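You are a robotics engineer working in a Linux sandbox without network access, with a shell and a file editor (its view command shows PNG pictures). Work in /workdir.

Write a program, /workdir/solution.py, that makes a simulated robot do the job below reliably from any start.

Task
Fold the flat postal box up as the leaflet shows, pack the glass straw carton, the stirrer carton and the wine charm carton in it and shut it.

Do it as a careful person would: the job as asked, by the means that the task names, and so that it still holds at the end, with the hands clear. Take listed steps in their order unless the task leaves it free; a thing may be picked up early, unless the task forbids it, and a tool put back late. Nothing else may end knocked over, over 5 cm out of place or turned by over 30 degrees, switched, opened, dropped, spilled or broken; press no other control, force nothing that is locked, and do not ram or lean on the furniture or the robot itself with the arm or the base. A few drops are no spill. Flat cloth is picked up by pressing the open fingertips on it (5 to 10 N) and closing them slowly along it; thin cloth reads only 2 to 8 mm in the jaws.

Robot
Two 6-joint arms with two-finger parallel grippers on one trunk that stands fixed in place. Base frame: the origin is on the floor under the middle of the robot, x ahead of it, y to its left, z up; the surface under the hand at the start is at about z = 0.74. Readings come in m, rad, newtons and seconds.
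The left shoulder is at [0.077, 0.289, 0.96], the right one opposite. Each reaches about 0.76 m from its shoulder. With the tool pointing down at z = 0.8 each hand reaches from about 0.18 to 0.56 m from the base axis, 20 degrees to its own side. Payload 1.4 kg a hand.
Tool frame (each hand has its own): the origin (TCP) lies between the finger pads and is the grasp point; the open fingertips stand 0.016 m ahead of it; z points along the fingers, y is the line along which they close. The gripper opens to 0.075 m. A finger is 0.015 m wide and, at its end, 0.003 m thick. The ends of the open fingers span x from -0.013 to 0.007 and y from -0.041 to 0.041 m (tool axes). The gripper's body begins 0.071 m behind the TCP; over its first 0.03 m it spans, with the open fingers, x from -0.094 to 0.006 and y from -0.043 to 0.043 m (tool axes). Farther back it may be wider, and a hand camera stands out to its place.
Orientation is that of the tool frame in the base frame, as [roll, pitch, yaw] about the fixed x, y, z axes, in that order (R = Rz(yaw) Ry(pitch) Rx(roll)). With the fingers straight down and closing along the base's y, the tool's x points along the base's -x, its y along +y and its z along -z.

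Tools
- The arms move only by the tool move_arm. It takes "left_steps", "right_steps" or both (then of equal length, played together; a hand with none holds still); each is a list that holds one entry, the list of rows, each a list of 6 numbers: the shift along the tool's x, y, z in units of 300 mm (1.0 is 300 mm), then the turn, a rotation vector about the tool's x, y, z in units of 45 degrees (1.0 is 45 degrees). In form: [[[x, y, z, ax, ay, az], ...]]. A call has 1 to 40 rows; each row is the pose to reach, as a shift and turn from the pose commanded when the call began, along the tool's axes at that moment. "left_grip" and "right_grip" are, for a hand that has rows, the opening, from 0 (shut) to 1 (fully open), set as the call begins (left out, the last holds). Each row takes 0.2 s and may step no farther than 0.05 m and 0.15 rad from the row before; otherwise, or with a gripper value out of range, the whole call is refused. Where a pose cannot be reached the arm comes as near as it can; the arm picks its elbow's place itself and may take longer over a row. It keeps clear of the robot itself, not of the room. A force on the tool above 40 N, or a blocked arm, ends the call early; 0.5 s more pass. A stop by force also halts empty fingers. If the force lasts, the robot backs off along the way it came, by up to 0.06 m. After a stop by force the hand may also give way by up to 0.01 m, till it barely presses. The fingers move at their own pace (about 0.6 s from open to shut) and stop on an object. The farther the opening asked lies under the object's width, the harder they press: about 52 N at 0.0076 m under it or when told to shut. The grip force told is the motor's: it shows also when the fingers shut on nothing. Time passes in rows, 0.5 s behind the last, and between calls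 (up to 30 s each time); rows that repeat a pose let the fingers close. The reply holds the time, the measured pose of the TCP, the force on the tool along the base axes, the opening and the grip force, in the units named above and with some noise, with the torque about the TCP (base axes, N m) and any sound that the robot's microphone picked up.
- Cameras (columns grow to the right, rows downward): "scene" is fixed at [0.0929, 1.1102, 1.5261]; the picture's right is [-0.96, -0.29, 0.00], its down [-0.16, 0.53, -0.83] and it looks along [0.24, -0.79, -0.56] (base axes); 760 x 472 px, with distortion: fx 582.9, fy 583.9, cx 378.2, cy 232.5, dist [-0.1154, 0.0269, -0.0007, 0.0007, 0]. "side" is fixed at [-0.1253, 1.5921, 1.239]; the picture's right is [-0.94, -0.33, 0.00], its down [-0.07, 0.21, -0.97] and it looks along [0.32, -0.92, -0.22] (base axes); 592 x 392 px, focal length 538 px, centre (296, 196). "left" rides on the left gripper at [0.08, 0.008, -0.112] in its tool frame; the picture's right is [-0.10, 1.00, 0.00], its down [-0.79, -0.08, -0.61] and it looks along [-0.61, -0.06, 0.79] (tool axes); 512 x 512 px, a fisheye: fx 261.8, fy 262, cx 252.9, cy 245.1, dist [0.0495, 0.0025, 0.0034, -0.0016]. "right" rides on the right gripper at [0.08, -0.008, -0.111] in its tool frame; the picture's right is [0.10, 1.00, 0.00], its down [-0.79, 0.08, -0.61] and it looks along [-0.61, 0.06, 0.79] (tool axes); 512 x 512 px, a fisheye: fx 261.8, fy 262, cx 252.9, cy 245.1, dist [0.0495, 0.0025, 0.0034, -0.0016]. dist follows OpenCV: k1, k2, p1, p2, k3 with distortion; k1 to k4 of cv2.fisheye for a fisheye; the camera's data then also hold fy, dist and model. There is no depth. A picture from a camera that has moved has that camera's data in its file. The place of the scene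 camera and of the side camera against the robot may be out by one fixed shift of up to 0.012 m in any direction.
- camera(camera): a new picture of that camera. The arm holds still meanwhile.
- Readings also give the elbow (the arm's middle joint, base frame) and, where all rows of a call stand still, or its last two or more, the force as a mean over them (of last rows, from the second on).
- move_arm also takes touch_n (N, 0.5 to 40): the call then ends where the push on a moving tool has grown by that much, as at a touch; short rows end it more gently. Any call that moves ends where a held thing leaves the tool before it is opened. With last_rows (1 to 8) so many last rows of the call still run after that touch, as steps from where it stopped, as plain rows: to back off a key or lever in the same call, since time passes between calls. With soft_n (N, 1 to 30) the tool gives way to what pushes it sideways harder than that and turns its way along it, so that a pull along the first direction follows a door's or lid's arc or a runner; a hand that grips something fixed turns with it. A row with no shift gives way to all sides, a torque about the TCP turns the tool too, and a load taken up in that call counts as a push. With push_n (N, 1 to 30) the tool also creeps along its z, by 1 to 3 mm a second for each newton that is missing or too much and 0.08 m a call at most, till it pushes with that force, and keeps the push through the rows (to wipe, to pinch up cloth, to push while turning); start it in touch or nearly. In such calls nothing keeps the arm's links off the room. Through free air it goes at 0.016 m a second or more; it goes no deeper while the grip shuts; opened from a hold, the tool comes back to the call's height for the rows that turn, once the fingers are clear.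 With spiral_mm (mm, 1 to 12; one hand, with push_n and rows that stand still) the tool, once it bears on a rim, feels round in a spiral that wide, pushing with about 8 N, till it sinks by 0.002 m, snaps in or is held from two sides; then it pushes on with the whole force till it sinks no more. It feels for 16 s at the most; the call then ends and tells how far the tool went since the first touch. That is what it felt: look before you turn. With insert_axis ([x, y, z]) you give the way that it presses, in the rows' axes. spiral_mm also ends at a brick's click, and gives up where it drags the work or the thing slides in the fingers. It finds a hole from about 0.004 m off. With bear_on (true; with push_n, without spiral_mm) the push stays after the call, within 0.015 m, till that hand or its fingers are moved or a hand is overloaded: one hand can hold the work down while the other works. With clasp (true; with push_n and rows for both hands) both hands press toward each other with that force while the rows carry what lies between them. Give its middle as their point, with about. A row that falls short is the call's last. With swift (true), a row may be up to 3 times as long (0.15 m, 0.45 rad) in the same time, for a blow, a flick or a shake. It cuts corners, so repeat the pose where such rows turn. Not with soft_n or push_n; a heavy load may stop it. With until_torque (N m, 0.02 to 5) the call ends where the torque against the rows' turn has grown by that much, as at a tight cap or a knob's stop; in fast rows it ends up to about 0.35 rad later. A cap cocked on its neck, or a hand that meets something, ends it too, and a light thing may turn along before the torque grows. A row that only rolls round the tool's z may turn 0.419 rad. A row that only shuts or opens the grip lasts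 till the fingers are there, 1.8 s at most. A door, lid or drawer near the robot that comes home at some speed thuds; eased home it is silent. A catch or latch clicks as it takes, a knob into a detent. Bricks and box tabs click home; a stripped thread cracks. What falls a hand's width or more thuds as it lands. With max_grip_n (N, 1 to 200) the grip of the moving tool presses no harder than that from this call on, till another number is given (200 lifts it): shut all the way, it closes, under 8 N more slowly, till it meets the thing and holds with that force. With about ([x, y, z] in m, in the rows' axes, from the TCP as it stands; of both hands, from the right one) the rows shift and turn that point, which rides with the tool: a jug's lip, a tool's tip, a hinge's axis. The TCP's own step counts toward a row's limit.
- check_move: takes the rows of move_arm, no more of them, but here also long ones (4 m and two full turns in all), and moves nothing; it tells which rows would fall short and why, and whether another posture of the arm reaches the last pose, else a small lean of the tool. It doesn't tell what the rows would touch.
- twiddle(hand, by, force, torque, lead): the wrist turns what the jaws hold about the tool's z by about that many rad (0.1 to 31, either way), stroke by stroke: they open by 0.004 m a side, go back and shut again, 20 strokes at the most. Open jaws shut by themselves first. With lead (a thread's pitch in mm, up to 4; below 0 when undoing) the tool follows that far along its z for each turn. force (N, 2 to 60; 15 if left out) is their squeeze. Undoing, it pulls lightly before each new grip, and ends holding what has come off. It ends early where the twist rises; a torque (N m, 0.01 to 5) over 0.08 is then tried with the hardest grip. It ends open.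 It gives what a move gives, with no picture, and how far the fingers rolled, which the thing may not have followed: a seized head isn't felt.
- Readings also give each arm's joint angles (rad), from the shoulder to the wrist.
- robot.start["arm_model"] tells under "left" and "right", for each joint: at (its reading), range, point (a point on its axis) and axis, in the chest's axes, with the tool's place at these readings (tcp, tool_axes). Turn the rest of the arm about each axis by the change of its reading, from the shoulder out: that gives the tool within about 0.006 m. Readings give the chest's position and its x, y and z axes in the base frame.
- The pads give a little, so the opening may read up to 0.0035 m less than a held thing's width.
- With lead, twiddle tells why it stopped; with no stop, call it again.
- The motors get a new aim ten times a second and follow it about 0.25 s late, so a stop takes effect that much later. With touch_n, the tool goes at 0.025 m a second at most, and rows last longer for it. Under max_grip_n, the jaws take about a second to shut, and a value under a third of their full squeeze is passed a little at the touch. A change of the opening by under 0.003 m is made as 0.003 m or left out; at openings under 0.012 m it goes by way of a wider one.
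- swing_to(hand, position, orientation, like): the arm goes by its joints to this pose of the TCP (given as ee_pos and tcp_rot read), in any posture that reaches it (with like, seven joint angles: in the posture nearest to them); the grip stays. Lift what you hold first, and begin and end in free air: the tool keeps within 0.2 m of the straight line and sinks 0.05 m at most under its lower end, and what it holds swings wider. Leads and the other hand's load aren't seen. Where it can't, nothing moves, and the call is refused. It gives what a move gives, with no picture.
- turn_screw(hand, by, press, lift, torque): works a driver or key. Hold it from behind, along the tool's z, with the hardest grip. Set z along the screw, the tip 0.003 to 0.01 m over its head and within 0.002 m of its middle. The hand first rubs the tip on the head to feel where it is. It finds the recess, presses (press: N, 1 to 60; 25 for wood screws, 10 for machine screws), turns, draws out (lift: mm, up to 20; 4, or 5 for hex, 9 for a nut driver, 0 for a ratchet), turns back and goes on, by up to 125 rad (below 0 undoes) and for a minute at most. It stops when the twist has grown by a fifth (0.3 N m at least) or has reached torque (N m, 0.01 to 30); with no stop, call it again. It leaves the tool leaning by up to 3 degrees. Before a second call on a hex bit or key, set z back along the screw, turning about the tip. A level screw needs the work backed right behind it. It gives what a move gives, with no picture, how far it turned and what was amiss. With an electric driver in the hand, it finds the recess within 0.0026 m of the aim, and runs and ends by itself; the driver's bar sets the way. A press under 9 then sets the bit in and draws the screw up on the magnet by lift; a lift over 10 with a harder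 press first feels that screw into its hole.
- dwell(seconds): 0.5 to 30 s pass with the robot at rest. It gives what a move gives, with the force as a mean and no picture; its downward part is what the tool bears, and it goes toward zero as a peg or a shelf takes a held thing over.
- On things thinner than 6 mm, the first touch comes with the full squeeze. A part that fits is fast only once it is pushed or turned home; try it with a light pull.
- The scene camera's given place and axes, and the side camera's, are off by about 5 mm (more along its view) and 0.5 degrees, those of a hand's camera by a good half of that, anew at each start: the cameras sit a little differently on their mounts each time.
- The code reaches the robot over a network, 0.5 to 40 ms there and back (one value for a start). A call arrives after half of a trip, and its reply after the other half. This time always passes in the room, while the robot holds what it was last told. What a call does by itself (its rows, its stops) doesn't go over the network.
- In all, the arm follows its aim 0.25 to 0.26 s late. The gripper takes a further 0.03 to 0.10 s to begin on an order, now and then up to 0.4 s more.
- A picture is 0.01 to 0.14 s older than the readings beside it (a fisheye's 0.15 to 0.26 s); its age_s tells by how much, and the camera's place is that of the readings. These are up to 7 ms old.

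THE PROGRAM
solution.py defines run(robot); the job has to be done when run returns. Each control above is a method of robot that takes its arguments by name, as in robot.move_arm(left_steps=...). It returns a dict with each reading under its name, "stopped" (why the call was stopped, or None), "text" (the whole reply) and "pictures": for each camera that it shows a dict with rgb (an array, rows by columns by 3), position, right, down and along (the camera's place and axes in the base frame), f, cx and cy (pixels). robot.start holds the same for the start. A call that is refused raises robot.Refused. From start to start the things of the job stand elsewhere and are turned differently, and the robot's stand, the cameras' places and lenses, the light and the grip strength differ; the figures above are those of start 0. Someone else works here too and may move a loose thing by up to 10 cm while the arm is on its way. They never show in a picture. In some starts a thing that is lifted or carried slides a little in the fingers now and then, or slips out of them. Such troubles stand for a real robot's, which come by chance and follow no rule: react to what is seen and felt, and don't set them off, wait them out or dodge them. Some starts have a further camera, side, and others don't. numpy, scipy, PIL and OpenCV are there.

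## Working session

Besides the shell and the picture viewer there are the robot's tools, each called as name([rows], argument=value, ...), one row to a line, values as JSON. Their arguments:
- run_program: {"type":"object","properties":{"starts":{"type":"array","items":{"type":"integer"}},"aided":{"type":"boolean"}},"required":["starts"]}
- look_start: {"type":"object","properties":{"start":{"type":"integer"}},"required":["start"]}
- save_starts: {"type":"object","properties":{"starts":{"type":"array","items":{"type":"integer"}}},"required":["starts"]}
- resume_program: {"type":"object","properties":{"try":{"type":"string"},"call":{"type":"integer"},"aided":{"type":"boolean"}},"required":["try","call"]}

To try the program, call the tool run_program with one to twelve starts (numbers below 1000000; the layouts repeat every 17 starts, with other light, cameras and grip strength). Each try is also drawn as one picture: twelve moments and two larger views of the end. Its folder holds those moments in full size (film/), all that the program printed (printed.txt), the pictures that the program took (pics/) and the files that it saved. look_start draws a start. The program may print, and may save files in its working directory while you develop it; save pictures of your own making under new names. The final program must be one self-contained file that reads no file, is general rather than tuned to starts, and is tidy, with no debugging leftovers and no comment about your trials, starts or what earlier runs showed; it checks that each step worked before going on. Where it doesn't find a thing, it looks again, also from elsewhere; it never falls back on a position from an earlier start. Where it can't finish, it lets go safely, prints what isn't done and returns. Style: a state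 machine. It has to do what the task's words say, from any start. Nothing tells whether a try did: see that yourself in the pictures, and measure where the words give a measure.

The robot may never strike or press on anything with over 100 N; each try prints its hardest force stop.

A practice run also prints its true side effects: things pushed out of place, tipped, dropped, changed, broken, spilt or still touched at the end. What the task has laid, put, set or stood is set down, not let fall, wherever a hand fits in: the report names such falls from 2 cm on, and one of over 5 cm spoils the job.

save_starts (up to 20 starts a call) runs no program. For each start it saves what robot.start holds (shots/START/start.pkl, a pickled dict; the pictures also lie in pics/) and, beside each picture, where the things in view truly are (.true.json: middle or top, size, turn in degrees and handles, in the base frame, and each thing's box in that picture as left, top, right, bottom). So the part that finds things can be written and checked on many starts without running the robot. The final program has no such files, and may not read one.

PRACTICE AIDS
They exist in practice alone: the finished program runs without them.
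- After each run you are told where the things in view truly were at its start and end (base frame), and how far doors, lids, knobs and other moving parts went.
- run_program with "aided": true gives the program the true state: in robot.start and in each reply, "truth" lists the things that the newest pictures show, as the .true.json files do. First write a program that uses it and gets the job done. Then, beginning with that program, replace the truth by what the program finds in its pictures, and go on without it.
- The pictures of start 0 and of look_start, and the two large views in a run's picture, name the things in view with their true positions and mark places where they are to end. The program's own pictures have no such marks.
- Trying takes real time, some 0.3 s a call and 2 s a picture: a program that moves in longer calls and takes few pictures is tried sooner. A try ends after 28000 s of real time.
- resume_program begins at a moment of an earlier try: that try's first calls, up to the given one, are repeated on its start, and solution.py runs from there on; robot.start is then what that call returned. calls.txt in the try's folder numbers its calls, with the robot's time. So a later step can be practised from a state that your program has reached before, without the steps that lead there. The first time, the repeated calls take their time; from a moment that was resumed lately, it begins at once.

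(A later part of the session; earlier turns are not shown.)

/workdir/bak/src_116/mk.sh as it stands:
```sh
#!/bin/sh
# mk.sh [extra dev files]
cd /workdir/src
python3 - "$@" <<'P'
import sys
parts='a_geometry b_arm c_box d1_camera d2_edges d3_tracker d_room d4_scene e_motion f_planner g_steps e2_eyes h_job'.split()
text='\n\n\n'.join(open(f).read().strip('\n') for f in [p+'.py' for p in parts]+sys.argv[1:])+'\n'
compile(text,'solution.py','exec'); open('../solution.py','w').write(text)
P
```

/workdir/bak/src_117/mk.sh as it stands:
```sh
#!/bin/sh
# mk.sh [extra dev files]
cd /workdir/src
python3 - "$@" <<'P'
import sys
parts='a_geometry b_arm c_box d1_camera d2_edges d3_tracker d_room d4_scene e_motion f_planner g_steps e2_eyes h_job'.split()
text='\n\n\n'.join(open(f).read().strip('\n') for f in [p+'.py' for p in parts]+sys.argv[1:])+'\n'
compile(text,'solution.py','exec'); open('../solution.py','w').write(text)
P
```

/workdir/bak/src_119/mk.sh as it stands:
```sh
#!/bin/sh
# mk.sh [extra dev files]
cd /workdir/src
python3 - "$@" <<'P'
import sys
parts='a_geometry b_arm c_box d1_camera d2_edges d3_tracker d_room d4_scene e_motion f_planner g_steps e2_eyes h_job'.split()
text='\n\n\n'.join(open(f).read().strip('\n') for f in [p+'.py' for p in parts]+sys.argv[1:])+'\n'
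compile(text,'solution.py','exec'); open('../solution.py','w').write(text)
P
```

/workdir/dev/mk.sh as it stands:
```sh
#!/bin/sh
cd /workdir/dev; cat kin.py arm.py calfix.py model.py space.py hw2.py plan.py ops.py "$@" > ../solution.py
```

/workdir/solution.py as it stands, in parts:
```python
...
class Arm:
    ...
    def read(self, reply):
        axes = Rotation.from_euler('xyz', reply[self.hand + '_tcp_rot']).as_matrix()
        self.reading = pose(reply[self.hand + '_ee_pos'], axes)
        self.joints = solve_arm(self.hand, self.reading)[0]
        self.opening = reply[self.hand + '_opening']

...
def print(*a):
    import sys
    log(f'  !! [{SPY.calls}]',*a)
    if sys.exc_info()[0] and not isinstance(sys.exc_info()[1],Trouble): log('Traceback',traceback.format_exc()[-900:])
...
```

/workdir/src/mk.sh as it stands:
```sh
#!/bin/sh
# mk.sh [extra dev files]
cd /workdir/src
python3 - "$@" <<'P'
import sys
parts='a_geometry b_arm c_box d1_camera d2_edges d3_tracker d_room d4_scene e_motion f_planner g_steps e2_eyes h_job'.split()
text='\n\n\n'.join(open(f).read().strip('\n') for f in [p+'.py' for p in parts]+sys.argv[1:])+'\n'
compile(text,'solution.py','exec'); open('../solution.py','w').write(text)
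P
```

```bash
cd /workdir/src; cat f_planner.py | head -240; grep -c "" ../solution.py
```

```text
# ======================================================================== the planner
# A step offers each hand many options, as stops in the box's frame. The planner picks those that
# the arms reach and that leave the most room, and finds a better place for the box if there are none.

Stop = namedtuple('Stop', 'phase way opening angles')
Option = namedtuple('Option', 'merit touch stops detail', defaults=[None])
Fits = namedtuple('Fits', 'numbers merits rooms shares balls')
Plan = namedtuple('Plan', 'score worker holder')
LEAST_ROOM, AMPLE_ROOM = 0.003, 0.02
MOST_GIVE = 0.105       # an arm whose command lies much farther ahead than this counts as blocked
EDGE_MARGIN = 0.03      # pressing on card nearer to the table's edge than this could tip the box off
THINGS = 'things'


def rating(merits, rooms):
    return np.where(rooms > LEAST_ROOM, merits + np.minimum(rooms / AMPLE_ROOM, 1), -np.inf)


class Stance:
    """An option that a hand has taken up; `share` is the part of the forces that the arm is strong enough for."""

    def __init__(self, hand, option, share):
        self.hand, self.option, self.share = hand, option, share

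    def path(self, scene):
        """The stops by their phase, for the box as it is now."""
        path = defaultdict(list)
        for stop in self.option.stops(scene.angles):
            way = stop.way.adjusted(NOTHING, stop.way.force * (self.share - 1)).within(scene.box)
            path[stop.phase].append(stop._replace(way=way))
        return path


def ways_of(*phases):
    return [stop.way for stops in phases for stop in stops]


class Choices:
    """The options of one hand in which its gripper clears the box, as arrays over option and stop.

    They are of no use where the arm is too weak for `least_share` of their forces.
    """

    def __init__(self, options, angles, least_share=0):
        paths = [list(option.stops(angles)) for option in options]

        def table(value):
            return np.array([[value(stop) for stop in path] for path in paths])

        tools, openings = table(lambda stop: stop.way.tool), table(lambda stop: stop.opening)
        poses, wrenches = table(lambda stop: panel_poses(stop.angles)), table(lambda stop: stop.way.wrench)
        balls = gripper_balls(tools, openings)
        gaps = np.array([panel_gaps(*pair).min(0) for pair in zip(np.float32(balls), np.float32(poses))])
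        gaps -= GRIPPER[:, 3]
        touched = np.array([[name in option.touch for name in PANELS] for option in options])
        gaps[..., :FINGERS] += np.where(touched, 1, 0.004)[..., None]
        rooms = np.minimum(gaps.min((1, 2)), (balls[..., 2] - GRIPPER[:, 3])[..., FINGERS:].min((1, 2)))
        kept = np.flatnonzero(rooms > LEAST_ROOM)
        self.options = [options[number] for number in kept]
        self.merits, self.rooms = np.array([option.merit for option in self.options]), rooms[kept]
        self.tools, self.openings, self.poses, self.wrenches = tools[kept], openings[kept], poses[kept], wrenches[kept]
        self.together = np.array([stop.phase not in ('above', 'alone') for stop in paths[0]])
        self.among_things, self.least_share = THINGS in options[0].touch, least_share

    def hopes(self, hand, boxes):
        """For poses of the box, a rating that no option passes there."""
        stops = np.unique(np.linspace(0, self.together.sum() - 1, 4).astype(int))
        tools = self.tools[:, self.together][:, stops]
        margins = np.array([solve_arm(hand, box @ tools)[1].min(1) for box in boxes])
        return rating(self.merits, np.minimum(self.rooms, 0.1 * margins)).max(1, initial=-np.inf)

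    def fits(self, hand, box, room, most):
        """The best options with the box at that pose, the very best first."""
        joints, margins = solve_arm(hand, box @ self.tools)
        numbers = np.flatnonzero(0.1 * margins.min(1) > LEAST_ROOM)
        joints, wrenches = joints[numbers], self.wrenches[numbers] @ np.kron(np.eye(2), box[:3, :3].T)
        jacobians = jacobian(hand, joints)
        gives = (jacobians @ wrenches[..., None])[..., 0] / STIFFNESS
        shares = MOST_GIVE / norm(gives[..., None, :] @ jacobians[..., :3]).max((1, 2), initial=MOST_GIVE)
        merits = np.where(shares > self.least_share, self.merits[numbers] + 2 * (shares - 1), -np.inf)
        loaded = joints + gives * shares[:, None, None]
        rooms = np.minimum(self.rooms[numbers], 0.1 * np.minimum(margins[numbers], limit_margin(loaded)).min(1))
        best = np.argsort(-rating(merits, rooms))[:most]
        numbers, joints, loaded, pressing = numbers[best], joints[best], loaded[best], wrenches[best, :, 2:3] < -1

        balls = arm_balls(hand, joints, self.openings[numbers])
        links = slice(len(GRIPPER), len(GRIPPER) + 3)
        around = room.gaps(balls) - RADII
        around[..., :FINGERS] += 1 if self.among_things else 0.004
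        tips = balls[..., :4, :]
        footing = np.where(pressing & (tips[..., 2] < TABLE + 0.012), room.behind_edge(tips) - EDGE_MARGIN, 1)
        to_panels = panel_gaps(balls[..., links, :], box @ self.poses[numbers]).min(2) - RADII[links]
        over_table = (balls[..., 2] - RADII - TABLE)[..., FINGERS:]
        hardest = norm(self.wrenches[..., :3]).sum(0).argmax()
        pushing = arm_balls(hand, loaded[:, [hardest]], self.openings[numbers][:, [hardest]])
        to_body = BARE_ROOM.gaps(pushing) - RADII + LEAST_ROOM
        all_gaps = around, footing, to_panels, over_table, to_body
        rooms = np.min([rooms[best]] + [gaps.min((1, 2)) for gaps in all_gaps], 0)

        balls = np.concatenate([balls[:, self.together], pushing], 1)
        ratings = rating(merits[best], rooms)
        order = np.argsort(-ratings)[:np.isfinite(ratings).sum()]
        return Fits(numbers[order], merits[best][order], rooms[order], shares[best][order], balls[order])

    def best(self, box, room):
        """The best rating that either hand gets with the box at that pose."""
        fits = [self.fits(hand, box, room, 20) for hand in SIDE]
        return max(rating(fit.merits, fit.rooms).max(initial=-np.inf) for fit in fits)

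    def stance(self, hand, fits, index):
        return Stance(hand, self.options[fits.numbers[index]], fits.shares[index])


class Step:
    """The choices of the working hand and of the one that holds the box, and the place that suits them best.

    `swing` holds points through which the step swings the card; a place where they brush something scores less.
    """

    def __init__(self, work, hold=None, home=None, hands=tuple(SIDE), in_line=0, swing=np.zeros((0, 3))):
        self.work, self.hold, self.home, self.hands, self.in_line, self.swing = work, hold, home, hands, in_line, swing

    def hopes(self, boxes):
        return np.max([self.work.hopes(hand, boxes) + (self.hold.hopes(OTHER[hand], boxes) if self.hold else 1)
                       for hand in self.hands], 0)

    def plan(self, box, room, least=-np.inf):
        """The best plan that scores more than `least`, or None."""
        charge = 1.5 if room.gaps(apply(box, self.swing)).min(initial=1) < 0.01 else 0
        best, least = None, least + charge
        for hand in self.hands:
            workers = self.work.fits(hand, box, room, 40)
            if len(workers.numbers):
                plans = self.pairs(hand, workers, box, room, least) if self.hold else self.alone(hand, workers)
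                for plan in plans:
                    if plan.score > least:
                        best, least = plan._replace(score=plan.score - charge), plan.score
        return best

    def alone(self, hand, workers):
        yield Plan(rating(workers.merits, workers.rooms)[0] + 1, self.work.stance(hand, workers, 0), None)

    def pairs(self, hand, workers, box, room, least):
        """Ever better plans in which the other hand holds the box, clear of the working one."""
        holders = self.hold.fits(OTHER[hand], box, room, 300)
        hopes, sideways = rating(holders.merits, holders.rooms), self.hold.tools[holders.numbers, 1, 1, 3]
        for index, score in enumerate(rating(workers.merits, workers.rooms)):
            offsets = self.in_line * np.abs(sideways - self.work.tools[workers.numbers[index], -1, 1, 3])
            for first in range(0, len(hopes), 20):
                if score + hopes[first] <= least:
                    break
                part = slice(first, first + 20)
                spare = apart(holders.balls[part], workers.balls[index]).min(1) - 0.02
                scores = score + rating(holders.merits[part], np.minimum(holders.rooms[part], spare)) - offsets[part]
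                if scores.max() > least:
                    least = scores.max()
                    yield Plan(least, self.work.stance(hand, workers, index),
                               self.hold.stance(OTHER[hand], holders, first + scores.argmax()))


def places_between(start, goals, count=25):
    change = goals - start
    change[..., 2] = wrap(change[..., 2])
    return start + change[..., None, :] * np.linspace(0, 1, count)[:, None]


class Ground:
    """The places to which the box can be slid, with or without turning it."""

    def __init__(self, scene, turning):
        self.room, self.outline, self.here = scene.room, outline_points(scene.angles), place_of(scene.box)
        self.turning, self.margin = turning, min(0.02, self.clearance(self.here) - 0.003)

    def clearance(self, places):
        boxes = on_table(places)
        floor = apply(boxes, np.c_[PANELS['floor'].outline, np.zeros(4)])
        return np.minimum(self.room.gaps(apply(boxes, self.outline)).min(-1), self.room.behind_edge(floor).min(-1))

    def stations(self, home):
        """Free places round `home`, the nearest first."""
        turns = np.arange(-180, 180, 12) if self.turning else [self.here[2] - home[2]]
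        places = np.array(list(product(np.arange(-8, 9) * 0.025, np.arange(-14, 9) * 0.025, turns))) + home
        places = places[self.clearance(places) > 0.02]
        return places[np.argsort(effort(home, places))]

    def path_to(self, goal):
        """Places on a free way to the goal, straight or round one corner; None if there is no such way."""
        corners = np.vstack([(self.here + places_between(self.here, goal)[-1]) / 2, self.stations(goal)])
        corners = corners[np.argsort(effort(self.here, corners) + effort(goal, corners), kind='stable')]
        for some in np.array_split(corners[:3000], 30):
            paths = np.hstack([places_between(self.here, some, 15), places_between(goal, some, 15)[:, -2::-1]])
            free = self.clearance(paths).min(1) > self.margin
            if free.any():
                return paths[free.argmax()]
        return None


def better_place(step, ground, least):
    """The way to a place where the step scores more than `least`, after a charge for being far from its home."""
    places, best = ground.stations(step.home), None
    for some in np.array_split(places[:1500], 10):
        if not len(some):
            break
        charges = 4 * effort(step.home, some)
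        hopes = step.hopes(on_table(some)) - charges
        for index in np.argsort(hopes)[::-1][:8]:
            plan = hopes[index] > least and step.plan(on_table(some[index]), ground.room, least + charges[index])
            path = ground.path_to(some[index]) if plan else None
            if path is not None:
                best, least = path, plan.score - charges[index] + 0.05
        if best is not None and least > 1 - charges.max():
            break
    return best


def best_slide(choices, places, scene):
    """The grip in which one hand takes the box farthest along the places, and the places that it gets to."""
    slides = []
    for hand in SIDE:
        fits = choices.fits(hand, scene.box, scene.room, 20)
        for index, number in enumerate(fits.numbers):
            joints, margins = solve_arm(hand, on_table(places)[:, None] @ choices.tools[number])
            gaps = (scene.room.gaps(arm_balls(hand, joints, choices.openings[number])) - RADII).min(-1)
            rooms = np.minimum.accumulate(np.minimum(0.1 * margins, gaps).min(1))
            count = np.count_nonzero(rooms > 2 * LEAST_ROOM)
            if count > 2:
                score = 6 * count / len(places) + rating(fits.merits[index], min(fits.rooms[index], rooms[count - 1]))
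                slides.append((score, choices.stance(hand, fits, index), places[:count]))
    return max(slides, key=lambda slide: slide[0])[1:] if slides else None


3148
```

```bash
cd /workdir/src; rm -rf ../bak/src_134; cp -r . ../bak/src_134; ./mk.sh; awk 'length>120' ../solution.py; wc ../solution.py; grep -n -i "truth\|open(\|pickle\|trial\|start [0-9]\|debug\|print(" ../solution.py; python3 - <<'E'
import ast,re
src=open('/workdir/solution.py').read(); t=ast.parse(src)
names=[]
for n in ast.walk(t):
    if isinstance(n,(ast.FunctionDef,ast.ClassDef)): names.append(n.name)
for n in t.body:
    if isinstance(n,ast.Assign):
        names+=[x.id for tt in n.targets for x in ast.walk(tt) if isinstance(x,ast.Name)]
    if isinstance(n,(ast.Import,ast.ImportFrom)): names+=[a.asname or a.name for a in n.names]
print('unused:',[n for n in set(names) if len(re.findall(r'\b'+re.escape(n)+r'\b',src))<2])
E
```

```text
  3008  17866 151112 ../solution.py
2516:            print('The front wall stands, but its two tabs were not both heard to click home.')
2563:    def reopen(self):
2596:            print('Not done:', '; '.join(dict.fromkeys(UNDONE[name] for name in undone)) + '.')
2607:                print(f'In state {state.__name__}: {trouble}.')
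unused: ['__getitem__']
```

run_program(starts=[500,501,502,503,504,505,506,507])

```text
start 500: the program ran to its end; ended at 1866 s after 1050 calls; force stops 1, the hardest at 40 N; side effects: none; picture: runs/135_start500/film.png
truly, at the start (base frame, m): flat postal box middle [0.462, 0.085, 0.741], turned -64.0 degrees; glass straw carton middle [0.49, -0.207, 0.753], turned 54.0 degrees; flat postal box inside top [0.463, 0.086, 0.743], turned -64.0 degrees; stirrer carton middle [0.548, -0.254, 0.753], turned 51.0 degrees; wine charm carton middle [0.605, -0.3, 0.754], turned 48.0 degrees; flat postal box inner wall middle [0.316, 0.014, 0.741], turned to -0.0 degrees (shut 90.0, open 0.0); flat postal box wall top middle [0.342, 0.027, 0.741], turned to -0.0 degrees (shut 90.0, open 0.0); flat postal box front wall middle [0.369, 0.04, 0.741], turned to -0.0 degrees (shut 90.0, open 0.0); flat postal box left front ear middle [0.314, 0.155, 0.741], turned to -0.0 degrees (shut 90.0, open 0.0); flat postal box right front ear middle [0.425, -0.075, 0.741], turned to -0.0 degrees (shut 90.0, open 0.0); white order tray middle [0.548, -0.254, 0.746], turned 51.0 degrees; flat postal box left side middle [0.406, 0.2, 0.741], turned to 0.0 degrees (shut 90.0, open 0.0); flat postal box right side middle [0.518, -0.03, 0.741], turned to 0.0 degrees (shut 90.0, open 0.0); flat postal box back wall middle [0.555, 0.13, 0.741], turned to -0.0 degrees (shut 90.0, open 0.0); flat postal box left back ear middle [0.498, 0.245, 0.741], turned to 0.0 degrees (shut 90.0, open 0.0); flat postal box right back ear middle [0.61, 0.014, 0.741], turned to 0.0 degrees (shut 90.0, open 0.0)
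truly, at the end (base frame, m): flat postal box middle [0.351, 0.125, 0.741], turned -8.0 degrees; glass straw carton middle [0.352, 0.136, 0.752], turned 82.0 degrees; flat postal box inside top [0.351, 0.127, 0.743], turned -8.0 degrees; stirrer carton middle [0.401, 0.125, 0.752], turned 82.0 degrees; wine charm carton middle [0.3, 0.14, 0.753], turned 80.0 degrees; flat postal box back wall middle [0.361, 0.202, 0.768], turned to 87.9 degrees (shut 90.0, open 0.0); flat postal box left back ear middle [0.289, 0.207, 0.768], turned to 91.1 degrees (shut 90.0, open 0.0); flat postal box right back ear middle [0.432, 0.187, 0.768], turned to 91.6 degrees (shut 90.0, open 0.0); white order tray middle [0.547, -0.253, 0.746], turned 51.0 degrees; flat postal box lid middle [0.352, 0.132, 0.791], turned to 94.6 degrees (shut 90.0, open 0.0); flat postal box wall top middle [0.341, 0.053, 0.795], turned to 86.7 degrees (shut 90.0, open 0.0); flat postal box left lid wing middle [0.26, 0.142, 0.771], turned to 101.6 degrees (shut 90.0, open 0.0); flat postal box right front ear middle [0.412, 0.043, 0.768], turned to 89.6 degrees (shut 90.0, open 0.0); flat postal box left side middle [0.25, 0.139, 0.768], turned to 89.8 degrees (shut 90.0, open 0.0); flat postal box front wall middle [0.341, 0.049, 0.768], turned to 89.5 degrees (shut 90.0, open 0.0); flat postal box inner wall middle [0.342, 0.056, 0.769], turned to 92.5 degrees (shut 90.0, open 0.0)
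truly, parts that move: flat postal box inner wall turns from 90 (shut) to 0 (open) degrees: -0 at the start, -0.1 to 108.9 on the way, 92.5 at the end; flat postal box wall top turns from 90 (shut) to 0 (open) degrees: -0 at the start, -0.3 to 98.8 on the way, 86.7 at the end; flat postal box front wall turns from 90 (shut) to 0 (open) degrees: -0 at the start, -3 to 90.6 on the way, 89.5 at the end; flat postal box left front ear turns from 90 (shut) to 0 (open) degrees: -0 at the start, -72.9 to 161.1 on the way, 89.6 at the end; flat postal box right front ear turns from 90 (shut) to 0 (open) degrees: -0 at the start, -75.1 to 160.3 on the way, 89.6 at the end; flat postal box left side turns from 90 (shut) to 0 (open) degrees: 0 at the start, 0 to 159.4 on the way, 89.8 at the end; flat postal box right side turns from 90 (shut) to 0 (open) degrees: 0 at the start, 0 to 160.1 on the way, 90.7 at the end; flat postal box back wall turns from 90 (shut) to 0 (open) degrees: -0 at the start, -1.4 to 88 on the way, 87.9 at the end
In state fold_sides: stopped in row 1 (left hand): the force on the tool passed its limit at 40 N (the readings are from after the stop); the commanded pose is now the measured one.

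start 501: the program ran to its end; ended at 1804 s after 1009 calls; force stops 1, the hardest at 40 N; side effects: none; picture: runs/135_start501/film.png
truly, at the start (base frame, m): flat postal box middle [0.482, 0.202, 0.741], turned -23.0 degrees; glass straw carton middle [0.349, -0.181, 0.753], turned 88.0 degrees; flat postal box inside top [0.483, 0.204, 0.743], turned -23.0 degrees; stirrer carton middle [0.424, -0.187, 0.753], turned 85.0 degrees; wine charm carton middle [0.497, -0.194, 0.754], turned 82.0 degrees; flat postal box left front ear middle [0.324, 0.158, 0.741], turned to -0.0 degrees (shut 90.0, open 0.0); flat postal box inner wall middle [0.418, 0.053, 0.741], turned to 0.0 degrees (shut 90.0, open 0.0); flat postal box wall top middle [0.43, 0.08, 0.741], turned to -0.0 degrees (shut 90.0, open 0.0); white order tray middle [0.424, -0.187, 0.746], turned 85.0 degrees; flat postal box front wall middle [0.442, 0.107, 0.741], turned to -0.0 degrees (shut 90.0, open 0.0); flat postal box left side middle [0.364, 0.253, 0.741], turned to 0.0 degrees (shut 90.0, open 0.0); flat postal box right front ear middle [0.56, 0.058, 0.741], turned to -0.0 degrees (shut 90.0, open 0.0); flat postal box left back ear middle [0.405, 0.347, 0.741], turned to 0.0 degrees (shut 90.0, open 0.0); flat postal box back wall middle [0.523, 0.297, 0.741], turned to -0.0 degrees (shut 90.0, open 0.0); flat postal box right side middle [0.6, 0.152, 0.741], turned to 0.0 degrees (shut 90.0, open 0.0); flat postal box right back ear middle [0.64, 0.246, 0.741], turned to 0.0 degrees (shut 90.0, open 0.0)
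truly, at the end (base frame, m): flat postal box middle [0.366, 0.126, 0.741], turned -8.0 degrees; glass straw carton middle [0.366, 0.133, 0.752], turned 80.0 degrees; flat postal box inside top [0.366, 0.128, 0.743], turned -8.0 degrees; stirrer carton middle [0.413, 0.124, 0.752], turned 82.0 degrees; wine charm carton middle [0.313, 0.144, 0.753], turned 82.0 degrees; white order tray middle [0.424, -0.187, 0.746], turned 85.0 degrees; flat postal box back wall middle [0.377, 0.203, 0.768], turned to 87.9 degrees (shut 90.0, open 0.0); flat postal box left back ear middle [0.305, 0.208, 0.768], turned to 91.8 degrees (shut 90.0, open 0.0); flat postal box right back ear middle [0.448, 0.188, 0.768], turned to 91.5 degrees (shut 90.0, open 0.0); flat postal box lid middle [0.367, 0.133, 0.792], turned to 93.9 degrees (shut 90.0, open 0.0); flat postal box wall top middle [0.356, 0.053, 0.795], turned to 87.4 degrees (shut 90.0, open 0.0); flat postal box left lid wing middle [0.273, 0.143, 0.772], turned to 97.9 degrees (shut 90.0, open 0.0); flat postal box right front ear middle [0.427, 0.043, 0.768], turned to 89.6 degrees (shut 90.0, open 0.0); flat postal box left side middle [0.266, 0.14, 0.768], turned to 90.3 degrees (shut 90.0, open 0.0); flat postal box front wall middle [0.355, 0.05, 0.768], turned to 89.5 degrees (shut 90.0, open 0.0); flat postal box inner wall middle [0.356, 0.057, 0.769], turned to 91.8 degrees (shut 90.0, open 0.0)
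truly, parts that move: flat postal box left front ear turns from 90 (shut) to 0 (open) degrees: -0 at the start, -45.7 to 159.3 on the way, 89.6 at the end; flat postal box inner wall turns from 90 (shut) to 0 (open) degrees: 0 at the start, -0.1 to 109.4 on the way, 91.8 at the end; flat postal box wall top turns from 90 (shut) to 0 (open) degrees: -0 at the start, -0.2 to 98.5 on the way, 87.4 at the end; flat postal box front wall turns from 90 (shut) to 0 (open) degrees: -0 at the start, -3.1 to 90.6 on the way, 89.5 at the end; flat postal box left side turns from 90 (shut) to 0 (open) degrees: 0 at the start, 0 to 152.8 on the way, 90.3 at the end; flat postal box right front ear turns from 90 (shut) to 0 (open) degrees: -0 at the start, -69.2 to 161.3 on the way, 89.6 at the end; flat postal box left back ear turns from 90 (shut) to 0 (open) degrees: 0 at the start, -46 to 161.2 on the way, 91.8 at the end; flat postal box back wall turns from 90 (shut) to 0 (open) degrees: -0 at the start, -1.6 to 90.6 on the way, 87.9 at the end
In state fold_sides: stopped in row 2 (left hand): the force on the tool passed its limit at 40 N (the readings are from after the stop); the commanded pose is now the measured one.

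start 502: the program ran to its end; ended at 1968 s after 1093 calls; force stops 1, the hardest at 40 N; side effects: none; picture: runs/135_start502/film.png
truly, at the start (base frame, m): flat postal box middle [0.425, 0.162, 0.741], turned -11.0 degrees; glass straw carton middle [0.324, -0.163, 0.753], turned 88.0 degrees; flat postal box inside top [0.425, 0.164, 0.743], turned -11.0 degrees; stirrer carton middle [0.399, -0.17, 0.753], turned 85.0 degrees; wine charm carton middle [0.472, -0.176, 0.754], turned 82.0 degrees; white order tray middle [0.399, -0.17, 0.746], turned 85.0 degrees; flat postal box left front ear middle [0.279, 0.086, 0.741], turned to -0.0 degrees (shut 90.0, open 0.0); flat postal box inner wall middle [0.393, 0.003, 0.741], turned to 0.0 degrees (shut 90.0, open 0.0); flat postal box left side middle [0.299, 0.187, 0.741], turned to 0.0 degrees (shut 90.0, open 0.0); flat postal box wall top middle [0.399, 0.032, 0.741], turned to -0.0 degrees (shut 90.0, open 0.0); flat postal box front wall middle [0.405, 0.061, 0.741], turned to -0.0 degrees (shut 90.0, open 0.0); flat postal box left back ear middle [0.319, 0.288, 0.741], turned to 0.0 degrees (shut 90.0, open 0.0); flat postal box back wall middle [0.444, 0.264, 0.741], turned to -0.0 degrees (shut 90.0, open 0.0); flat postal box right front ear middle [0.531, 0.037, 0.741], turned to -0.0 degrees (shut 90.0, open 0.0); flat postal box right side middle [0.55, 0.138, 0.741], turned to 0.0 degrees (shut 90.0, open 0.0); flat postal box left lid wing middle [0.349, 0.386, 0.741], turned to 0.0 degrees (shut 90.0, open 0.0)
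truly, at the end (base frame, m): flat postal box middle [0.361, 0.126, 0.741], turned -8.0 degrees; glass straw carton middle [0.361, 0.135, 0.752], turned 80.0 degrees; flat postal box inside top [0.362, 0.128, 0.743], turned -8.0 degrees; stirrer carton middle [0.412, 0.128, 0.752], turned 81.0 degrees; wine charm carton middle [0.308, 0.145, 0.753], turned 82.0 degrees; white order tray middle [0.399, -0.17, 0.746], turned 85.0 degrees; flat postal box back wall middle [0.373, 0.203, 0.768], turned to 87.9 degrees (shut 90.0, open 0.0); flat postal box left back ear middle [0.301, 0.209, 0.768], turned to 91.7 degrees (shut 90.0, open 0.0); flat postal box right back ear middle [0.443, 0.187, 0.768], turned to 91.7 degrees (shut 90.0, open 0.0); flat postal box lid middle [0.362, 0.133, 0.793], turned to 93.5 degrees (shut 90.0, open 0.0); flat postal box wall top middle [0.351, 0.054, 0.795], turned to 87.1 degrees (shut 90.0, open 0.0); flat postal box left lid wing middle [0.269, 0.144, 0.773], turned to 98.2 degrees (shut 90.0, open 0.0); flat postal box left side middle [0.261, 0.141, 0.768], turned to 89.8 degrees (shut 90.0, open 0.0); flat postal box right front ear middle [0.422, 0.043, 0.768], turned to 89.6 degrees (shut 90.0, open 0.0); flat postal box front wall middle [0.35, 0.05, 0.768], turned to 89.5 degrees (shut 90.0, open 0.0); flat postal box inner wall middle [0.351, 0.057, 0.769], turned to 92.1 degrees (shut 90.0, open 0.0)
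truly, parts that move: flat postal box left front ear turns from 90 (shut) to 0 (open) degrees: -0 at the start, -49.9 to 159.3 on the way, 89.6 at the end; flat postal box inner wall turns from 90 (shut) to 0 (open) degrees: 0 at the start, -0.1 to 109.2 on the way, 92.1 at the end; flat postal box left side turns from 90 (shut) to 0 (open) degrees: 0 at the start, 0 to 152.3 on the way, 89.8 at the end; flat postal box wall top turns from 90 (shut) to 0 (open) degrees: -0 at the start, -0.3 to 98.5 on the way, 87.1 at the end; flat postal box front wall turns from 90 (shut) to 0 (open) degrees: -0 at the start, -2.8 to 90.6 on the way, 89.5 at the end; flat postal box left back ear turns from 90 (shut) to 0 (open) degrees: 0 at the start, -46.7 to 161.6 on the way, 91.7 at the end; flat postal box back wall turns from 90 (shut) to 0 (open) degrees: -0 at the start, -1.7 to 90.6 on the way, 87.9 at the end; flat postal box right front ear turns from 90 (shut) to 0 (open) degrees: -0 at the start, -75.6 to 160.9 on the way, 89.6 at the end
In state fold_sides: stopped in row 1 (left hand): the force on the tool passed its limit at 40 N (the readings are from after the stop); the commanded pose is now the measured one.

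start 503: the program ran to its end; ended at 1806 s after 1029 calls; force stops 0; side effects: none; picture: runs/135_start503/film.png
truly, at the start (base frame, m): flat postal box middle [0.483, 0.181, 0.741], turned -27.0 degrees; glass straw carton middle [0.515, -0.294, 0.753], turned -166.0 degrees; flat postal box inside top [0.484, 0.182, 0.743], turned -27.0 degrees; stirrer carton middle [0.501, -0.221, 0.753], turned -169.0 degrees; wine charm carton middle [0.487, -0.149, 0.754], turned -172.0 degrees; flat postal box left front ear middle [0.322, 0.149, 0.741], turned to -0.0 degrees (shut 90.0, open 0.0); flat postal box left side middle [0.369, 0.24, 0.741], turned to 0.0 degrees (shut 90.0, open 0.0); flat postal box front wall middle [0.435, 0.089, 0.741], turned to -0.0 degrees (shut 90.0, open 0.0); flat postal box wall top middle [0.421, 0.062, 0.741], turned to -0.0 degrees (shut 90.0, open 0.0); flat postal box inner wall middle [0.408, 0.036, 0.741], turned to 0.0 degrees (shut 90.0, open 0.0); flat postal box left back ear middle [0.416, 0.331, 0.741], turned to 0.0 degrees (shut 90.0, open 0.0); flat postal box back wall middle [0.53, 0.272, 0.741], turned to -0.0 degrees (shut 90.0, open 0.0); flat postal box right front ear middle [0.549, 0.031, 0.741], turned to -0.0 degrees (shut 90.0, open 0.0); flat postal box right side middle [0.596, 0.122, 0.741], turned to 0.0 degrees (shut 90.0, open 0.0); flat postal box left lid wing middle [0.473, 0.416, 0.741], turned to 0.0 degrees (shut 90.0, open 0.0); flat postal box lid middle [0.576, 0.359, 0.741], turned to 0.0 degrees (shut 90.0, open 0.0)
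truly, at the end (base frame, m): flat postal box middle [0.438, 0.094, 0.741], turned -8.0 degrees; glass straw carton middle [0.438, 0.103, 0.752], turned -101.0 degrees; flat postal box inside top [0.438, 0.096, 0.743], turned -8.0 degrees; stirrer carton middle [0.485, 0.092, 0.752], turned -100.0 degrees; wine charm carton middle [0.382, 0.108, 0.753], turned -100.0 degrees; white order tray middle [0.501, -0.221, 0.746], turned -169.0 degrees; flat postal box left back ear middle [0.377, 0.176, 0.768], turned to 91.8 degrees (shut 90.0, open 0.0); flat postal box back wall middle [0.449, 0.171, 0.768], turned to 87.9 degrees (shut 90.0, open 0.0); flat postal box wall top middle [0.427, 0.021, 0.795], turned to 87.5 degrees (shut 90.0, open 0.0); flat postal box front wall middle [0.426, 0.018, 0.768], turned to 89.5 degrees (shut 90.0, open 0.0); flat postal box inner wall middle [0.428, 0.025, 0.769], turned to 91.7 degrees (shut 90.0, open 0.0); flat postal box left front ear middle [0.356, 0.032, 0.768], turned to 89.6 degrees (shut 90.0, open 0.0); flat postal box lid flap middle [0.428, 0.03, 0.771], turned to 87.2 degrees (shut 90.0, open 0.0); flat postal box lid middle [0.439, 0.101, 0.794], turned to 92.6 degrees (shut 90.0, open 0.0); flat postal box left lid wing middle [0.344, 0.112, 0.774], turned to 96.0 degrees (shut 90.0, open 0.0); flat postal box right back ear middle [0.519, 0.155, 0.767], turned to 92.7 degrees (shut 90.0, open 0.0)
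truly, parts that move: flat postal box left front ear turns from 90 (shut) to 0 (open) degrees: -0 at the start, -49.1 to 160.3 on the way, 89.6 at the end; flat postal box left side turns from 90 (shut) to 0 (open) degrees: 0 at the start, 0 to 153.6 on the way, 89.8 at the end; flat postal box front wall turns from 90 (shut) to 0 (open) degrees: -0 at the start, -1.9 to 90.6 on the way, 89.5 at the end; flat postal box wall top turns from 90 (shut) to 0 (open) degrees: -0 at the start, -0.3 to 98.8 on the way, 87.5 at the end; flat postal box inner wall turns from 90 (shut) to 0 (open) degrees: 0 at the start, 0 to 109.1 on the way, 91.7 at the end; flat postal box left back ear turns from 90 (shut) to 0 (open) degrees: 0 at the start, -49.4 to 160.9 on the way, 91.8 at the end; flat postal box back wall turns from 90 (shut) to 0 (open) degrees: -0 at the start, -1.6 to 90.4 on the way, 87.9 at the end; flat postal box right front ear turns from 90 (shut) to 0 (open) degrees: -0 at the start, -75.8 to 161 on the way, 89.6 at the end
In state pack: the wine charm carton has been moved.

start 504: the program ran to its end; ended at 1719 s after 959 calls; force stops 0; side effects: none; picture: runs/135_start504/film.png
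truly, at the start (base frame, m): flat postal box middle [0.409, 0.198, 0.741], turned 41.0 degrees; glass straw carton middle [0.498, -0.192, 0.753], turned -110.0 degrees; flat postal box inside top [0.408, 0.199, 0.743], turned 41.0 degrees; stirrer carton middle [0.429, -0.162, 0.753], turned -113.0 degrees; wine charm carton middle [0.362, -0.134, 0.754], turned -116.0 degrees; flat postal box left side middle [0.312, 0.114, 0.741], turned to 0.0 degrees (shut 90.0, open 0.0); flat postal box back wall middle [0.342, 0.276, 0.741], turned to -0.0 degrees (shut 90.0, open 0.0); flat postal box left back ear middle [0.245, 0.192, 0.741], turned to 0.0 degrees (shut 90.0, open 0.0); flat postal box front wall middle [0.477, 0.12, 0.741], turned to -0.0 degrees (shut 90.0, open 0.0); flat postal box left front ear middle [0.38, 0.037, 0.741], turned to -0.0 degrees (shut 90.0, open 0.0); flat postal box wall top middle [0.497, 0.097, 0.741], turned to -0.0 degrees (shut 90.0, open 0.0); flat postal box right side middle [0.506, 0.282, 0.741], turned to 0.0 degrees (shut 90.0, open 0.0); flat postal box lid middle [0.278, 0.35, 0.741], turned to -0.0 degrees (shut 90.0, open 0.0); flat postal box inner wall middle [0.516, 0.075, 0.741], turned to 0.0 degrees (shut 90.0, open 0.0); flat postal box left lid wing middle [0.187, 0.276, 0.741], turned to 0.0 degrees (shut 90.0, open 0.0); flat postal box right back ear middle [0.439, 0.359, 0.741], turned to 0.0 degrees (shut 90.0, open 0.0)
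truly, at the end (base frame, m): flat postal box middle [0.406, 0.176, 0.741], turned -10.0 degrees; glass straw carton middle [0.41, 0.188, 0.752], turned -100.0 degrees; flat postal box inside top [0.407, 0.178, 0.743], turned -10.0 degrees; stirrer carton middle [0.457, 0.172, 0.752], turned -101.0 degrees; wine charm carton middle [0.356, 0.191, 0.753], turned -100.0 degrees; flat postal box left back ear middle [0.348, 0.259, 0.768], turned to 91.6 degrees (shut 90.0, open 0.0); white order tray middle [0.429, -0.162, 0.746], turned -113.0 degrees; flat postal box back wall middle [0.419, 0.252, 0.768], turned to 87.9 degrees (shut 90.0, open 0.0); flat postal box lid middle [0.408, 0.183, 0.791], turned to 94.5 degrees (shut 90.0, open 0.0); flat postal box left lid wing middle [0.313, 0.196, 0.771], turned to 95.7 degrees (shut 90.0, open 0.0); flat postal box right back ear middle [0.489, 0.235, 0.768], turned to 91.8 degrees (shut 90.0, open 0.0); flat postal box left side middle [0.306, 0.193, 0.768], turned to 90.2 degrees (shut 90.0, open 0.0); flat postal box right lid wing middle [0.501, 0.164, 0.771], turned to 96.1 degrees (shut 90.0, open 0.0); flat postal box wall top middle [0.394, 0.103, 0.795], turned to 86.3 degrees (shut 90.0, open 0.0); flat postal box right side middle [0.506, 0.159, 0.768], turned to 90.7 degrees (shut 90.0, open 0.0); flat postal box left front ear middle [0.323, 0.116, 0.768], turned to 89.6 degrees (shut 90.0, open 0.0)
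truly, parts that move: flat postal box left side turns from 90 (shut) to 0 (open) degrees: 0 at the start, 0 to 155.5 on the way, 90.2 at the end; flat postal box back wall turns from 90 (shut) to 0 (open) degrees: -0 at the start, -1.6 to 89 on the way, 87.9 at the end; flat postal box left back ear turns from 90 (shut) to 0 (open) degrees: 0 at the start, -55.8 to 161.6 on the way, 91.6 at the end; flat postal box front wall turns from 90 (shut) to 0 (open) degrees: -0 at the start, -3.3 to 90.6 on the way, 89.5 at the end; flat postal box left front ear turns from 90 (shut) to 0 (open) degrees: -0 at the start, -55.5 to 159.9 on the way, 89.6 at the end; flat postal box wall top turns from 90 (shut) to 0 (open) degrees: -0 at the start, -0.1 to 98.7 on the way, 86.3 at the end; flat postal box right side turns from 90 (shut) to 0 (open) degrees: 0 at the start, 0 to 160.2 on the way, 90.7 at the end; flat postal box lid turns from 90 (shut) to 0 (open) degrees: -0 at the start, -0.4 to 94.7 on the way, 94.5 at the end

start 505: the program ran to its end; ended at 1689 s after 938 calls; force stops 0; side effects: none; picture: runs/135_start505/film.png
truly, at the start (base frame, m): flat postal box middle [0.435, 0.164, 0.741], turned -25.0 degrees; glass straw carton middle [0.494, -0.162, 0.753], turned -45.0 degrees; flat postal box inside top [0.436, 0.165, 0.743], turned -25.0 degrees; stirrer carton middle [0.439, -0.212, 0.753], turned -48.0 degrees; wine charm carton middle [0.385, -0.261, 0.754], turned -51.0 degrees; white order tray middle [0.439, -0.212, 0.746], turned -48.0 degrees; flat postal box left front ear middle [0.276, 0.125, 0.741], turned to -0.0 degrees (shut 90.0, open 0.0); flat postal box inner wall middle [0.366, 0.017, 0.741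], turned to 0.0 degrees (shut 90.0, open 0.0); flat postal box wall top middle [0.379, 0.043, 0.741], turned to -0.0 degrees (shut 90.0, open 0.0); flat postal box front wall middle [0.392, 0.07, 0.741], turned to -0.0 degrees (shut 90.0, open 0.0); flat postal box left side middle [0.319, 0.218, 0.741], turned to 0.0 degrees (shut 90.0, open 0.0); flat postal box right front ear middle [0.508, 0.017, 0.741], turned to -0.0 degrees (shut 90.0, open 0.0); flat postal box left back ear middle [0.363, 0.311, 0.741], turned to 0.0 degrees (shut 90.0, open 0.0); flat postal box right side middle [0.552, 0.109, 0.741], turned to 0.0 degrees (shut 90.0, open 0.0); flat postal box back wall middle [0.479, 0.257, 0.741], turned to -0.0 degrees (shut 90.0, open 0.0); flat postal box right back ear middle [0.595, 0.202, 0.741], turned to 0.0 degrees (shut 90.0, open 0.0)
truly, at the end (base frame, m): flat postal box middle [0.412, 0.165, 0.741], turned -10.0 degrees; glass straw carton middle [0.415, 0.177, 0.752], turned 80.0 degrees; flat postal box inside top [0.412, 0.167, 0.743], turned -10.0 degrees; stirrer carton middle [0.46, 0.16, 0.752], turned 79.0 degrees; wine charm carton middle [0.361, 0.187, 0.753], turned 80.0 degrees; flat postal box left back ear middle [0.352, 0.248, 0.768], turned to 92.0 degrees (shut 90.0, open 0.0); white order tray middle [0.439, -0.212, 0.746], turned -48.0 degrees; flat postal box back wall middle [0.425, 0.241, 0.768], turned to 87.9 degrees (shut 90.0, open 0.0); flat postal box lid middle [0.413, 0.172, 0.793], turned to 93.4 degrees (shut 90.0, open 0.0); flat postal box left lid wing middle [0.32, 0.185, 0.773], turned to 99.4 degrees (shut 90.0, open 0.0); flat postal box right back ear middle [0.494, 0.224, 0.767], turned to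 92.6 degrees (shut 90.0, open 0.0); flat postal box left side middle [0.311, 0.182, 0.768], turned to 89.8 degrees (shut 90.0, open 0.0); flat postal box right lid wing middle [0.505, 0.153, 0.773], turned to 99.7 degrees (shut 90.0, open 0.0); flat postal box wall top middle [0.399, 0.092, 0.795], turned to 86.1 degrees (shut 90.0, open 0.0); flat postal box right side middle [0.511, 0.148, 0.768], turned to 91.1 degrees (shut 90.0, open 0.0); flat postal box left front ear middle [0.328, 0.105, 0.768], turned to 89.6 degrees (shut 90.0, open 0.0)
truly, parts that move: flat postal box left front ear turns from 90 (shut) to 0 (open) degrees: -0 at the start, -54 to 159.5 on the way, 89.6 at the end; flat postal box inner wall turns from 90 (shut) to 0 (open) degrees: 0 at the start, 0 to 109.5 on the way, 93.1 at the end; flat postal box wall top turns from 90 (shut) to 0 (open) degrees: -0 at the start, -0.3 to 97.9 on the way, 86.1 at the end; flat postal box front wall turns from 90 (shut) to 0 (open) degrees: -0 at the start, -1.9 to 90.6 on the way, 89.5 at the end; flat postal box left side turns from 90 (shut) to 0 (open) degrees: 0 at the start, 0 to 155 on the way, 89.8 at the end; flat postal box right front ear turns from 90 (shut) to 0 (open) degrees: -0 at the start, -74.1 to 160.8 on the way, 89.6 at the end; flat postal box left back ear turns from 90 (shut) to 0 (open) degrees: 0 at the start, -54.4 to 161.4 on the way, 92 at the end; flat postal box right side turns from 90 (shut) to 0 (open) degrees: 0 at the start, 0 to 159.8 on the way, 91.1 at the end

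start 506: the program ran to its end; ended at 1725 s after 972 calls; force stops 0; side effects: none; picture: runs/135_start506/film.png
truly, at the start (base frame, m): flat postal box middle [0.418, 0.089, 0.741], turned -91.0 degrees; glass straw carton middle [0.461, -0.272, 0.753], turned -100.0 degrees; flat postal box inside top [0.42, 0.089, 0.743], turned -91.0 degrees; stirrer carton middle [0.388, -0.255, 0.753], turned -103.0 degrees; wine charm carton middle [0.317, -0.239, 0.754], turned -106.0 degrees; flat postal box inner wall middle [0.256, 0.093, 0.741], turned to 0.0 degrees (shut 90.0, open 0.0); flat postal box wall top middle [0.285, 0.092, 0.741], turned to -0.0 degrees (shut 90.0, open 0.0); flat postal box front wall middle [0.315, 0.091, 0.741], turned to -0.0 degrees (shut 90.0, open 0.0); flat postal box right front ear middle [0.313, -0.037, 0.741], turned to -0.0 degrees (shut 90.0, open 0.0); flat postal box right side middle [0.416, -0.039, 0.741], turned to 0.0 degrees (shut 90.0, open 0.0); flat postal box left front ear middle [0.318, 0.219, 0.741], turned to -0.0 degrees (shut 90.0, open 0.0); white order tray middle [0.388, -0.255, 0.746], turned -103.0 degrees; flat postal box left side middle [0.421, 0.217, 0.741], turned to 0.0 degrees (shut 90.0, open 0.0); flat postal box back wall middle [0.522, 0.087, 0.741], turned to -0.0 degrees (shut 90.0, open 0.0); flat postal box right back ear middle [0.518, -0.041, 0.741], turned to 0.0 degrees (shut 90.0, open 0.0); flat postal box left back ear middle [0.524, 0.215, 0.741], turned to 0.0 degrees (shut 90.0, open 0.0)
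truly, at the end (base frame, m): flat postal box middle [0.354, 0.127, 0.741], turned -7.0 degrees; glass straw carton middle [0.355, 0.138, 0.752], turned -98.0 degrees; flat postal box inside top [0.354, 0.128, 0.743], turned -7.0 degrees; stirrer carton middle [0.403, 0.127, 0.752], turned -98.0 degrees; wine charm carton middle [0.301, 0.142, 0.753], turned -97.0 degrees; white order tray middle [0.388, -0.255, 0.746], turned -103.0 degrees; flat postal box back wall middle [0.364, 0.204, 0.768], turned to 87.9 degrees (shut 90.0, open 0.0); flat postal box left back ear middle [0.292, 0.208, 0.768], turned to 90.8 degrees (shut 90.0, open 0.0); flat postal box right back ear middle [0.434, 0.189, 0.767], turned to 91.6 degrees (shut 90.0, open 0.0); flat postal box lid middle [0.355, 0.134, 0.791], turned to 94.7 degrees (shut 90.0, open 0.0); flat postal box wall top middle [0.345, 0.054, 0.795], turned to 87.0 degrees (shut 90.0, open 0.0); flat postal box left lid wing middle [0.261, 0.143, 0.771], turned to 97.7 degrees (shut 90.0, open 0.0); flat postal box front wall middle [0.344, 0.05, 0.768], turned to 89.5 degrees (shut 90.0, open 0.0); flat postal box left side middle [0.253, 0.14, 0.768], turned to 89.8 degrees (shut 90.0, open 0.0); flat postal box right front ear middle [0.416, 0.045, 0.767], turned to 89.6 degrees (shut 90.0, open 0.0); flat postal box inner wall middle [0.345, 0.058, 0.769], turned to 92.2 degrees (shut 90.0, open 0.0)
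truly, parts that move: flat postal box inner wall turns from 90 (shut) to 0 (open) degrees: 0 at the start, 0 to 109.5 on the way, 92.2 at the end; flat postal box wall top turns from 90 (shut) to 0 (open) degrees: -0 at the start, -0.3 to 98.7 on the way, 87 at the end; flat postal box front wall turns from 90 (shut) to 0 (open) degrees: -0 at the start, -2.6 to 90.6 on the way, 89.5 at the end; flat postal box right front ear turns from 90 (shut) to 0 (open) degrees: -0 at the start, -71.8 to 160.6 on the way, 89.6 at the end; flat postal box right side turns from 90 (shut) to 0 (open) degrees: 0 at the start, 0 to 159.1 on the way, 91 at the end; flat postal box left front ear turns from 90 (shut) to 0 (open) degrees: -0 at the start, -76.6 to 160.8 on the way, 89.6 at the end; flat postal box left side turns from 90 (shut) to 0 (open) degrees: 0 at the start, 0 to 160.4 on the way, 89.8 at the end; flat postal box back wall turns from 90 (shut) to 0 (open) degrees: -0 at the start, -1.6 to 89.2 on the way, 87.9 at the end

start 507: the program ran to its end; ended at 2056 s after 1140 calls; force stops 2, the hardest at 40 N; side effects: none; picture: runs/135_start507/film.png
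truly, at the start (base frame, m): flat postal box middle [0.471, 0.21, 0.741], turned -38.0 degrees; glass straw carton middle [0.414, -0.098, 0.753], turned -66.0 degrees; flat postal box inside top [0.472, 0.212, 0.743], turned -38.0 degrees; stirrer carton middle [0.343, -0.125, 0.753], turned -69.0 degrees; wine charm carton middle [0.275, -0.15, 0.754], turned -72.0 degrees; white order tray middle [0.343, -0.125, 0.746], turned -69.0 degrees; flat postal box left front ear middle [0.307, 0.208, 0.741], turned to -0.0 degrees (shut 90.0, open 0.0); flat postal box inner wall middle [0.372, 0.082, 0.741], turned to 0.0 degrees (shut 90.0, open 0.0); flat postal box wall top middle [0.39, 0.105, 0.741], turned to -0.0 degrees (shut 90.0, open 0.0); flat postal box left side middle [0.37, 0.289, 0.741], turned to 0.0 degrees (shut 90.0, open 0.0); flat postal box front wall middle [0.408, 0.129, 0.741], turned to -0.0 degrees (shut 90.0, open 0.0); flat postal box right front ear middle [0.509, 0.051, 0.741], turned to -0.0 degrees (shut 90.0, open 0.0); flat postal box left back ear middle [0.433, 0.37, 0.741], turned to 0.0 degrees (shut 90.0, open 0.0); flat postal box back wall middle [0.535, 0.292, 0.741], turned to -0.0 degrees (shut 90.0, open 0.0); flat postal box right side middle [0.573, 0.132, 0.741], turned to 0.0 degrees (shut 90.0, open 0.0); flat postal box left lid wing middle [0.504, 0.444, 0.741], turned to 0.0 degrees (shut 90.0, open 0.0)
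truly, at the end (base frame, m): flat postal box middle [0.372, 0.123, 0.741], turned -8.0 degrees; glass straw carton middle [0.371, 0.133, 0.752], turned -99.0 degrees; flat postal box inside top [0.372, 0.125, 0.743], turned -8.0 degrees; stirrer carton middle [0.419, 0.122, 0.752], turned -98.0 degrees; wine charm carton middle [0.317, 0.138, 0.753], turned 82.0 degrees; white order tray middle [0.344, -0.124, 0.746], turned -69.0 degrees; flat postal box back wall middle [0.382, 0.2, 0.768], turned to 87.9 degrees (shut 90.0, open 0.0); flat postal box left back ear middle [0.31, 0.205, 0.768], turned to 91.0 degrees (shut 90.0, open 0.0); flat postal box right back ear middle [0.453, 0.185, 0.767], turned to 91.8 degrees (shut 90.0, open 0.0); flat postal box lid middle [0.373, 0.13, 0.791], turned to 94.6 degrees (shut 90.0, open 0.0); flat postal box wall top middle [0.362, 0.05, 0.795], turned to 86.6 degrees (shut 90.0, open 0.0); flat postal box left lid wing middle [0.28, 0.14, 0.771], turned to 101.5 degrees (shut 90.0, open 0.0); flat postal box right front ear middle [0.433, 0.041, 0.767], turned to 89.6 degrees (shut 90.0, open 0.0); flat postal box front wall middle [0.362, 0.047, 0.768], turned to 89.5 degrees (shut 90.0, open 0.0); yellow t-shirt middle [0.579, -0.428, 0.772], its own corners (two of the hem, then the upper outer ends) [[0.575, -0.349, 0.741], [0.583, -0.421, 0.741], [0.481, -0.477, 0.741], [0.656, -0.373, 0.741]], the middle of its top edge [0.557, -0.512, 0.745], 20% lying open; flat postal box left side middle [0.271, 0.137, 0.768], turned to 89.8 degrees (shut 90.0, open 0.0)
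truly, parts that move: flat postal box left front ear turns from 90 (shut) to 0 (open) degrees: -0 at the start, -49.7 to 159.6 on the way, 89.6 at the end; flat postal box inner wall turns from 90 (shut) to 0 (open) degrees: 0 at the start, 0 to 109.5 on the way, 92.6 at the end; flat postal box wall top turns from 90 (shut) to 0 (open) degrees: -0 at the start, -0.3 to 98.9 on the way, 86.6 at the end; flat postal box left side turns from 90 (shut) to 0 (open) degrees: 0 at the start, 0 to 154 on the way, 89.8 at the end; flat postal box front wall turns from 90 (shut) to 0 (open) degrees: -0 at the start, -3.3 to 90.6 on the way, 89.5 at the end; flat postal box right front ear turns from 90 (shut) to 0 (open) degrees: -0 at the start, -73.7 to 158.2 on the way, 89.6 at the end; flat postal box left back ear turns from 90 (shut) to 0 (open) degrees: 0 at the start, -50 to 161.1 on the way, 91 at the end; flat postal box back wall turns from 90 (shut) to 0 (open) degrees: -0 at the start, -1.5 to 87.9 on the way, 87.9 at the end
In state fold_sides: stopped in row 1 (left hand): the force on the tool passed its limit at 40 N (the readings are from after the stop); the commanded pose is now the measured one.
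In state fold_sides: stopped in row 1 (left hand): the force on the tool passed its limit at 40 N (the readings are from after the stop); the commanded pose is now the measured one.
```

```bash
cd /workdir; md5sum solution.py; cp solution.py bak/solution_135.py; grep -c "development only" solution.py; for d in runs/135_*; do echo "== $d"; cut -c1-150 $d/printed.txt; done; ls runs/135_start500 runs/135_start500/film; ls runs | tail -3
```

```text
51f0d311c7439b16a33c9c3950270295  solution.py
0
== runs/135_start500
In state fold_sides: stopped in row 1 (left hand): the force on the tool passed its limit at 40 N (the readings are from after the stop); the commande
== runs/135_start501
In state fold_sides: stopped in row 2 (left hand): the force on the tool passed its limit at 40 N (the readings are from after the stop); the commande
== runs/135_start502
In state fold_sides: stopped in row 1 (left hand): the force on the tool passed its limit at 40 N (the readings are from after the stop); the commande
== runs/135_start503
In state pack: the wine charm carton has been moved.
== runs/135_start504
== runs/135_start505
== runs/135_start506
== runs/135_start507
In state fold_sides: stopped in row 1 (left hand): the force on the tool passed its limit at 40 N (the readings are from after the stop); the commande
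In state fold_sides: stopped in row 1 (left hand): the force on the tool passed its limit at 40 N (the readings are from after the stop); the commande
runs/135_start500:
calls.txt
film
film.png
pics
printed.txt
solution.py

runs/135_start500/film:
00_0s.png
01_63s.png
02_104s.png
03_190s.png
04_303s.png
05_423s.png
06_657s.png
07_878s.png
08_1090s.png
09_1341s.png
10_1572s.png
11_1866s.png
135_start505
135_start506
135_start507
```

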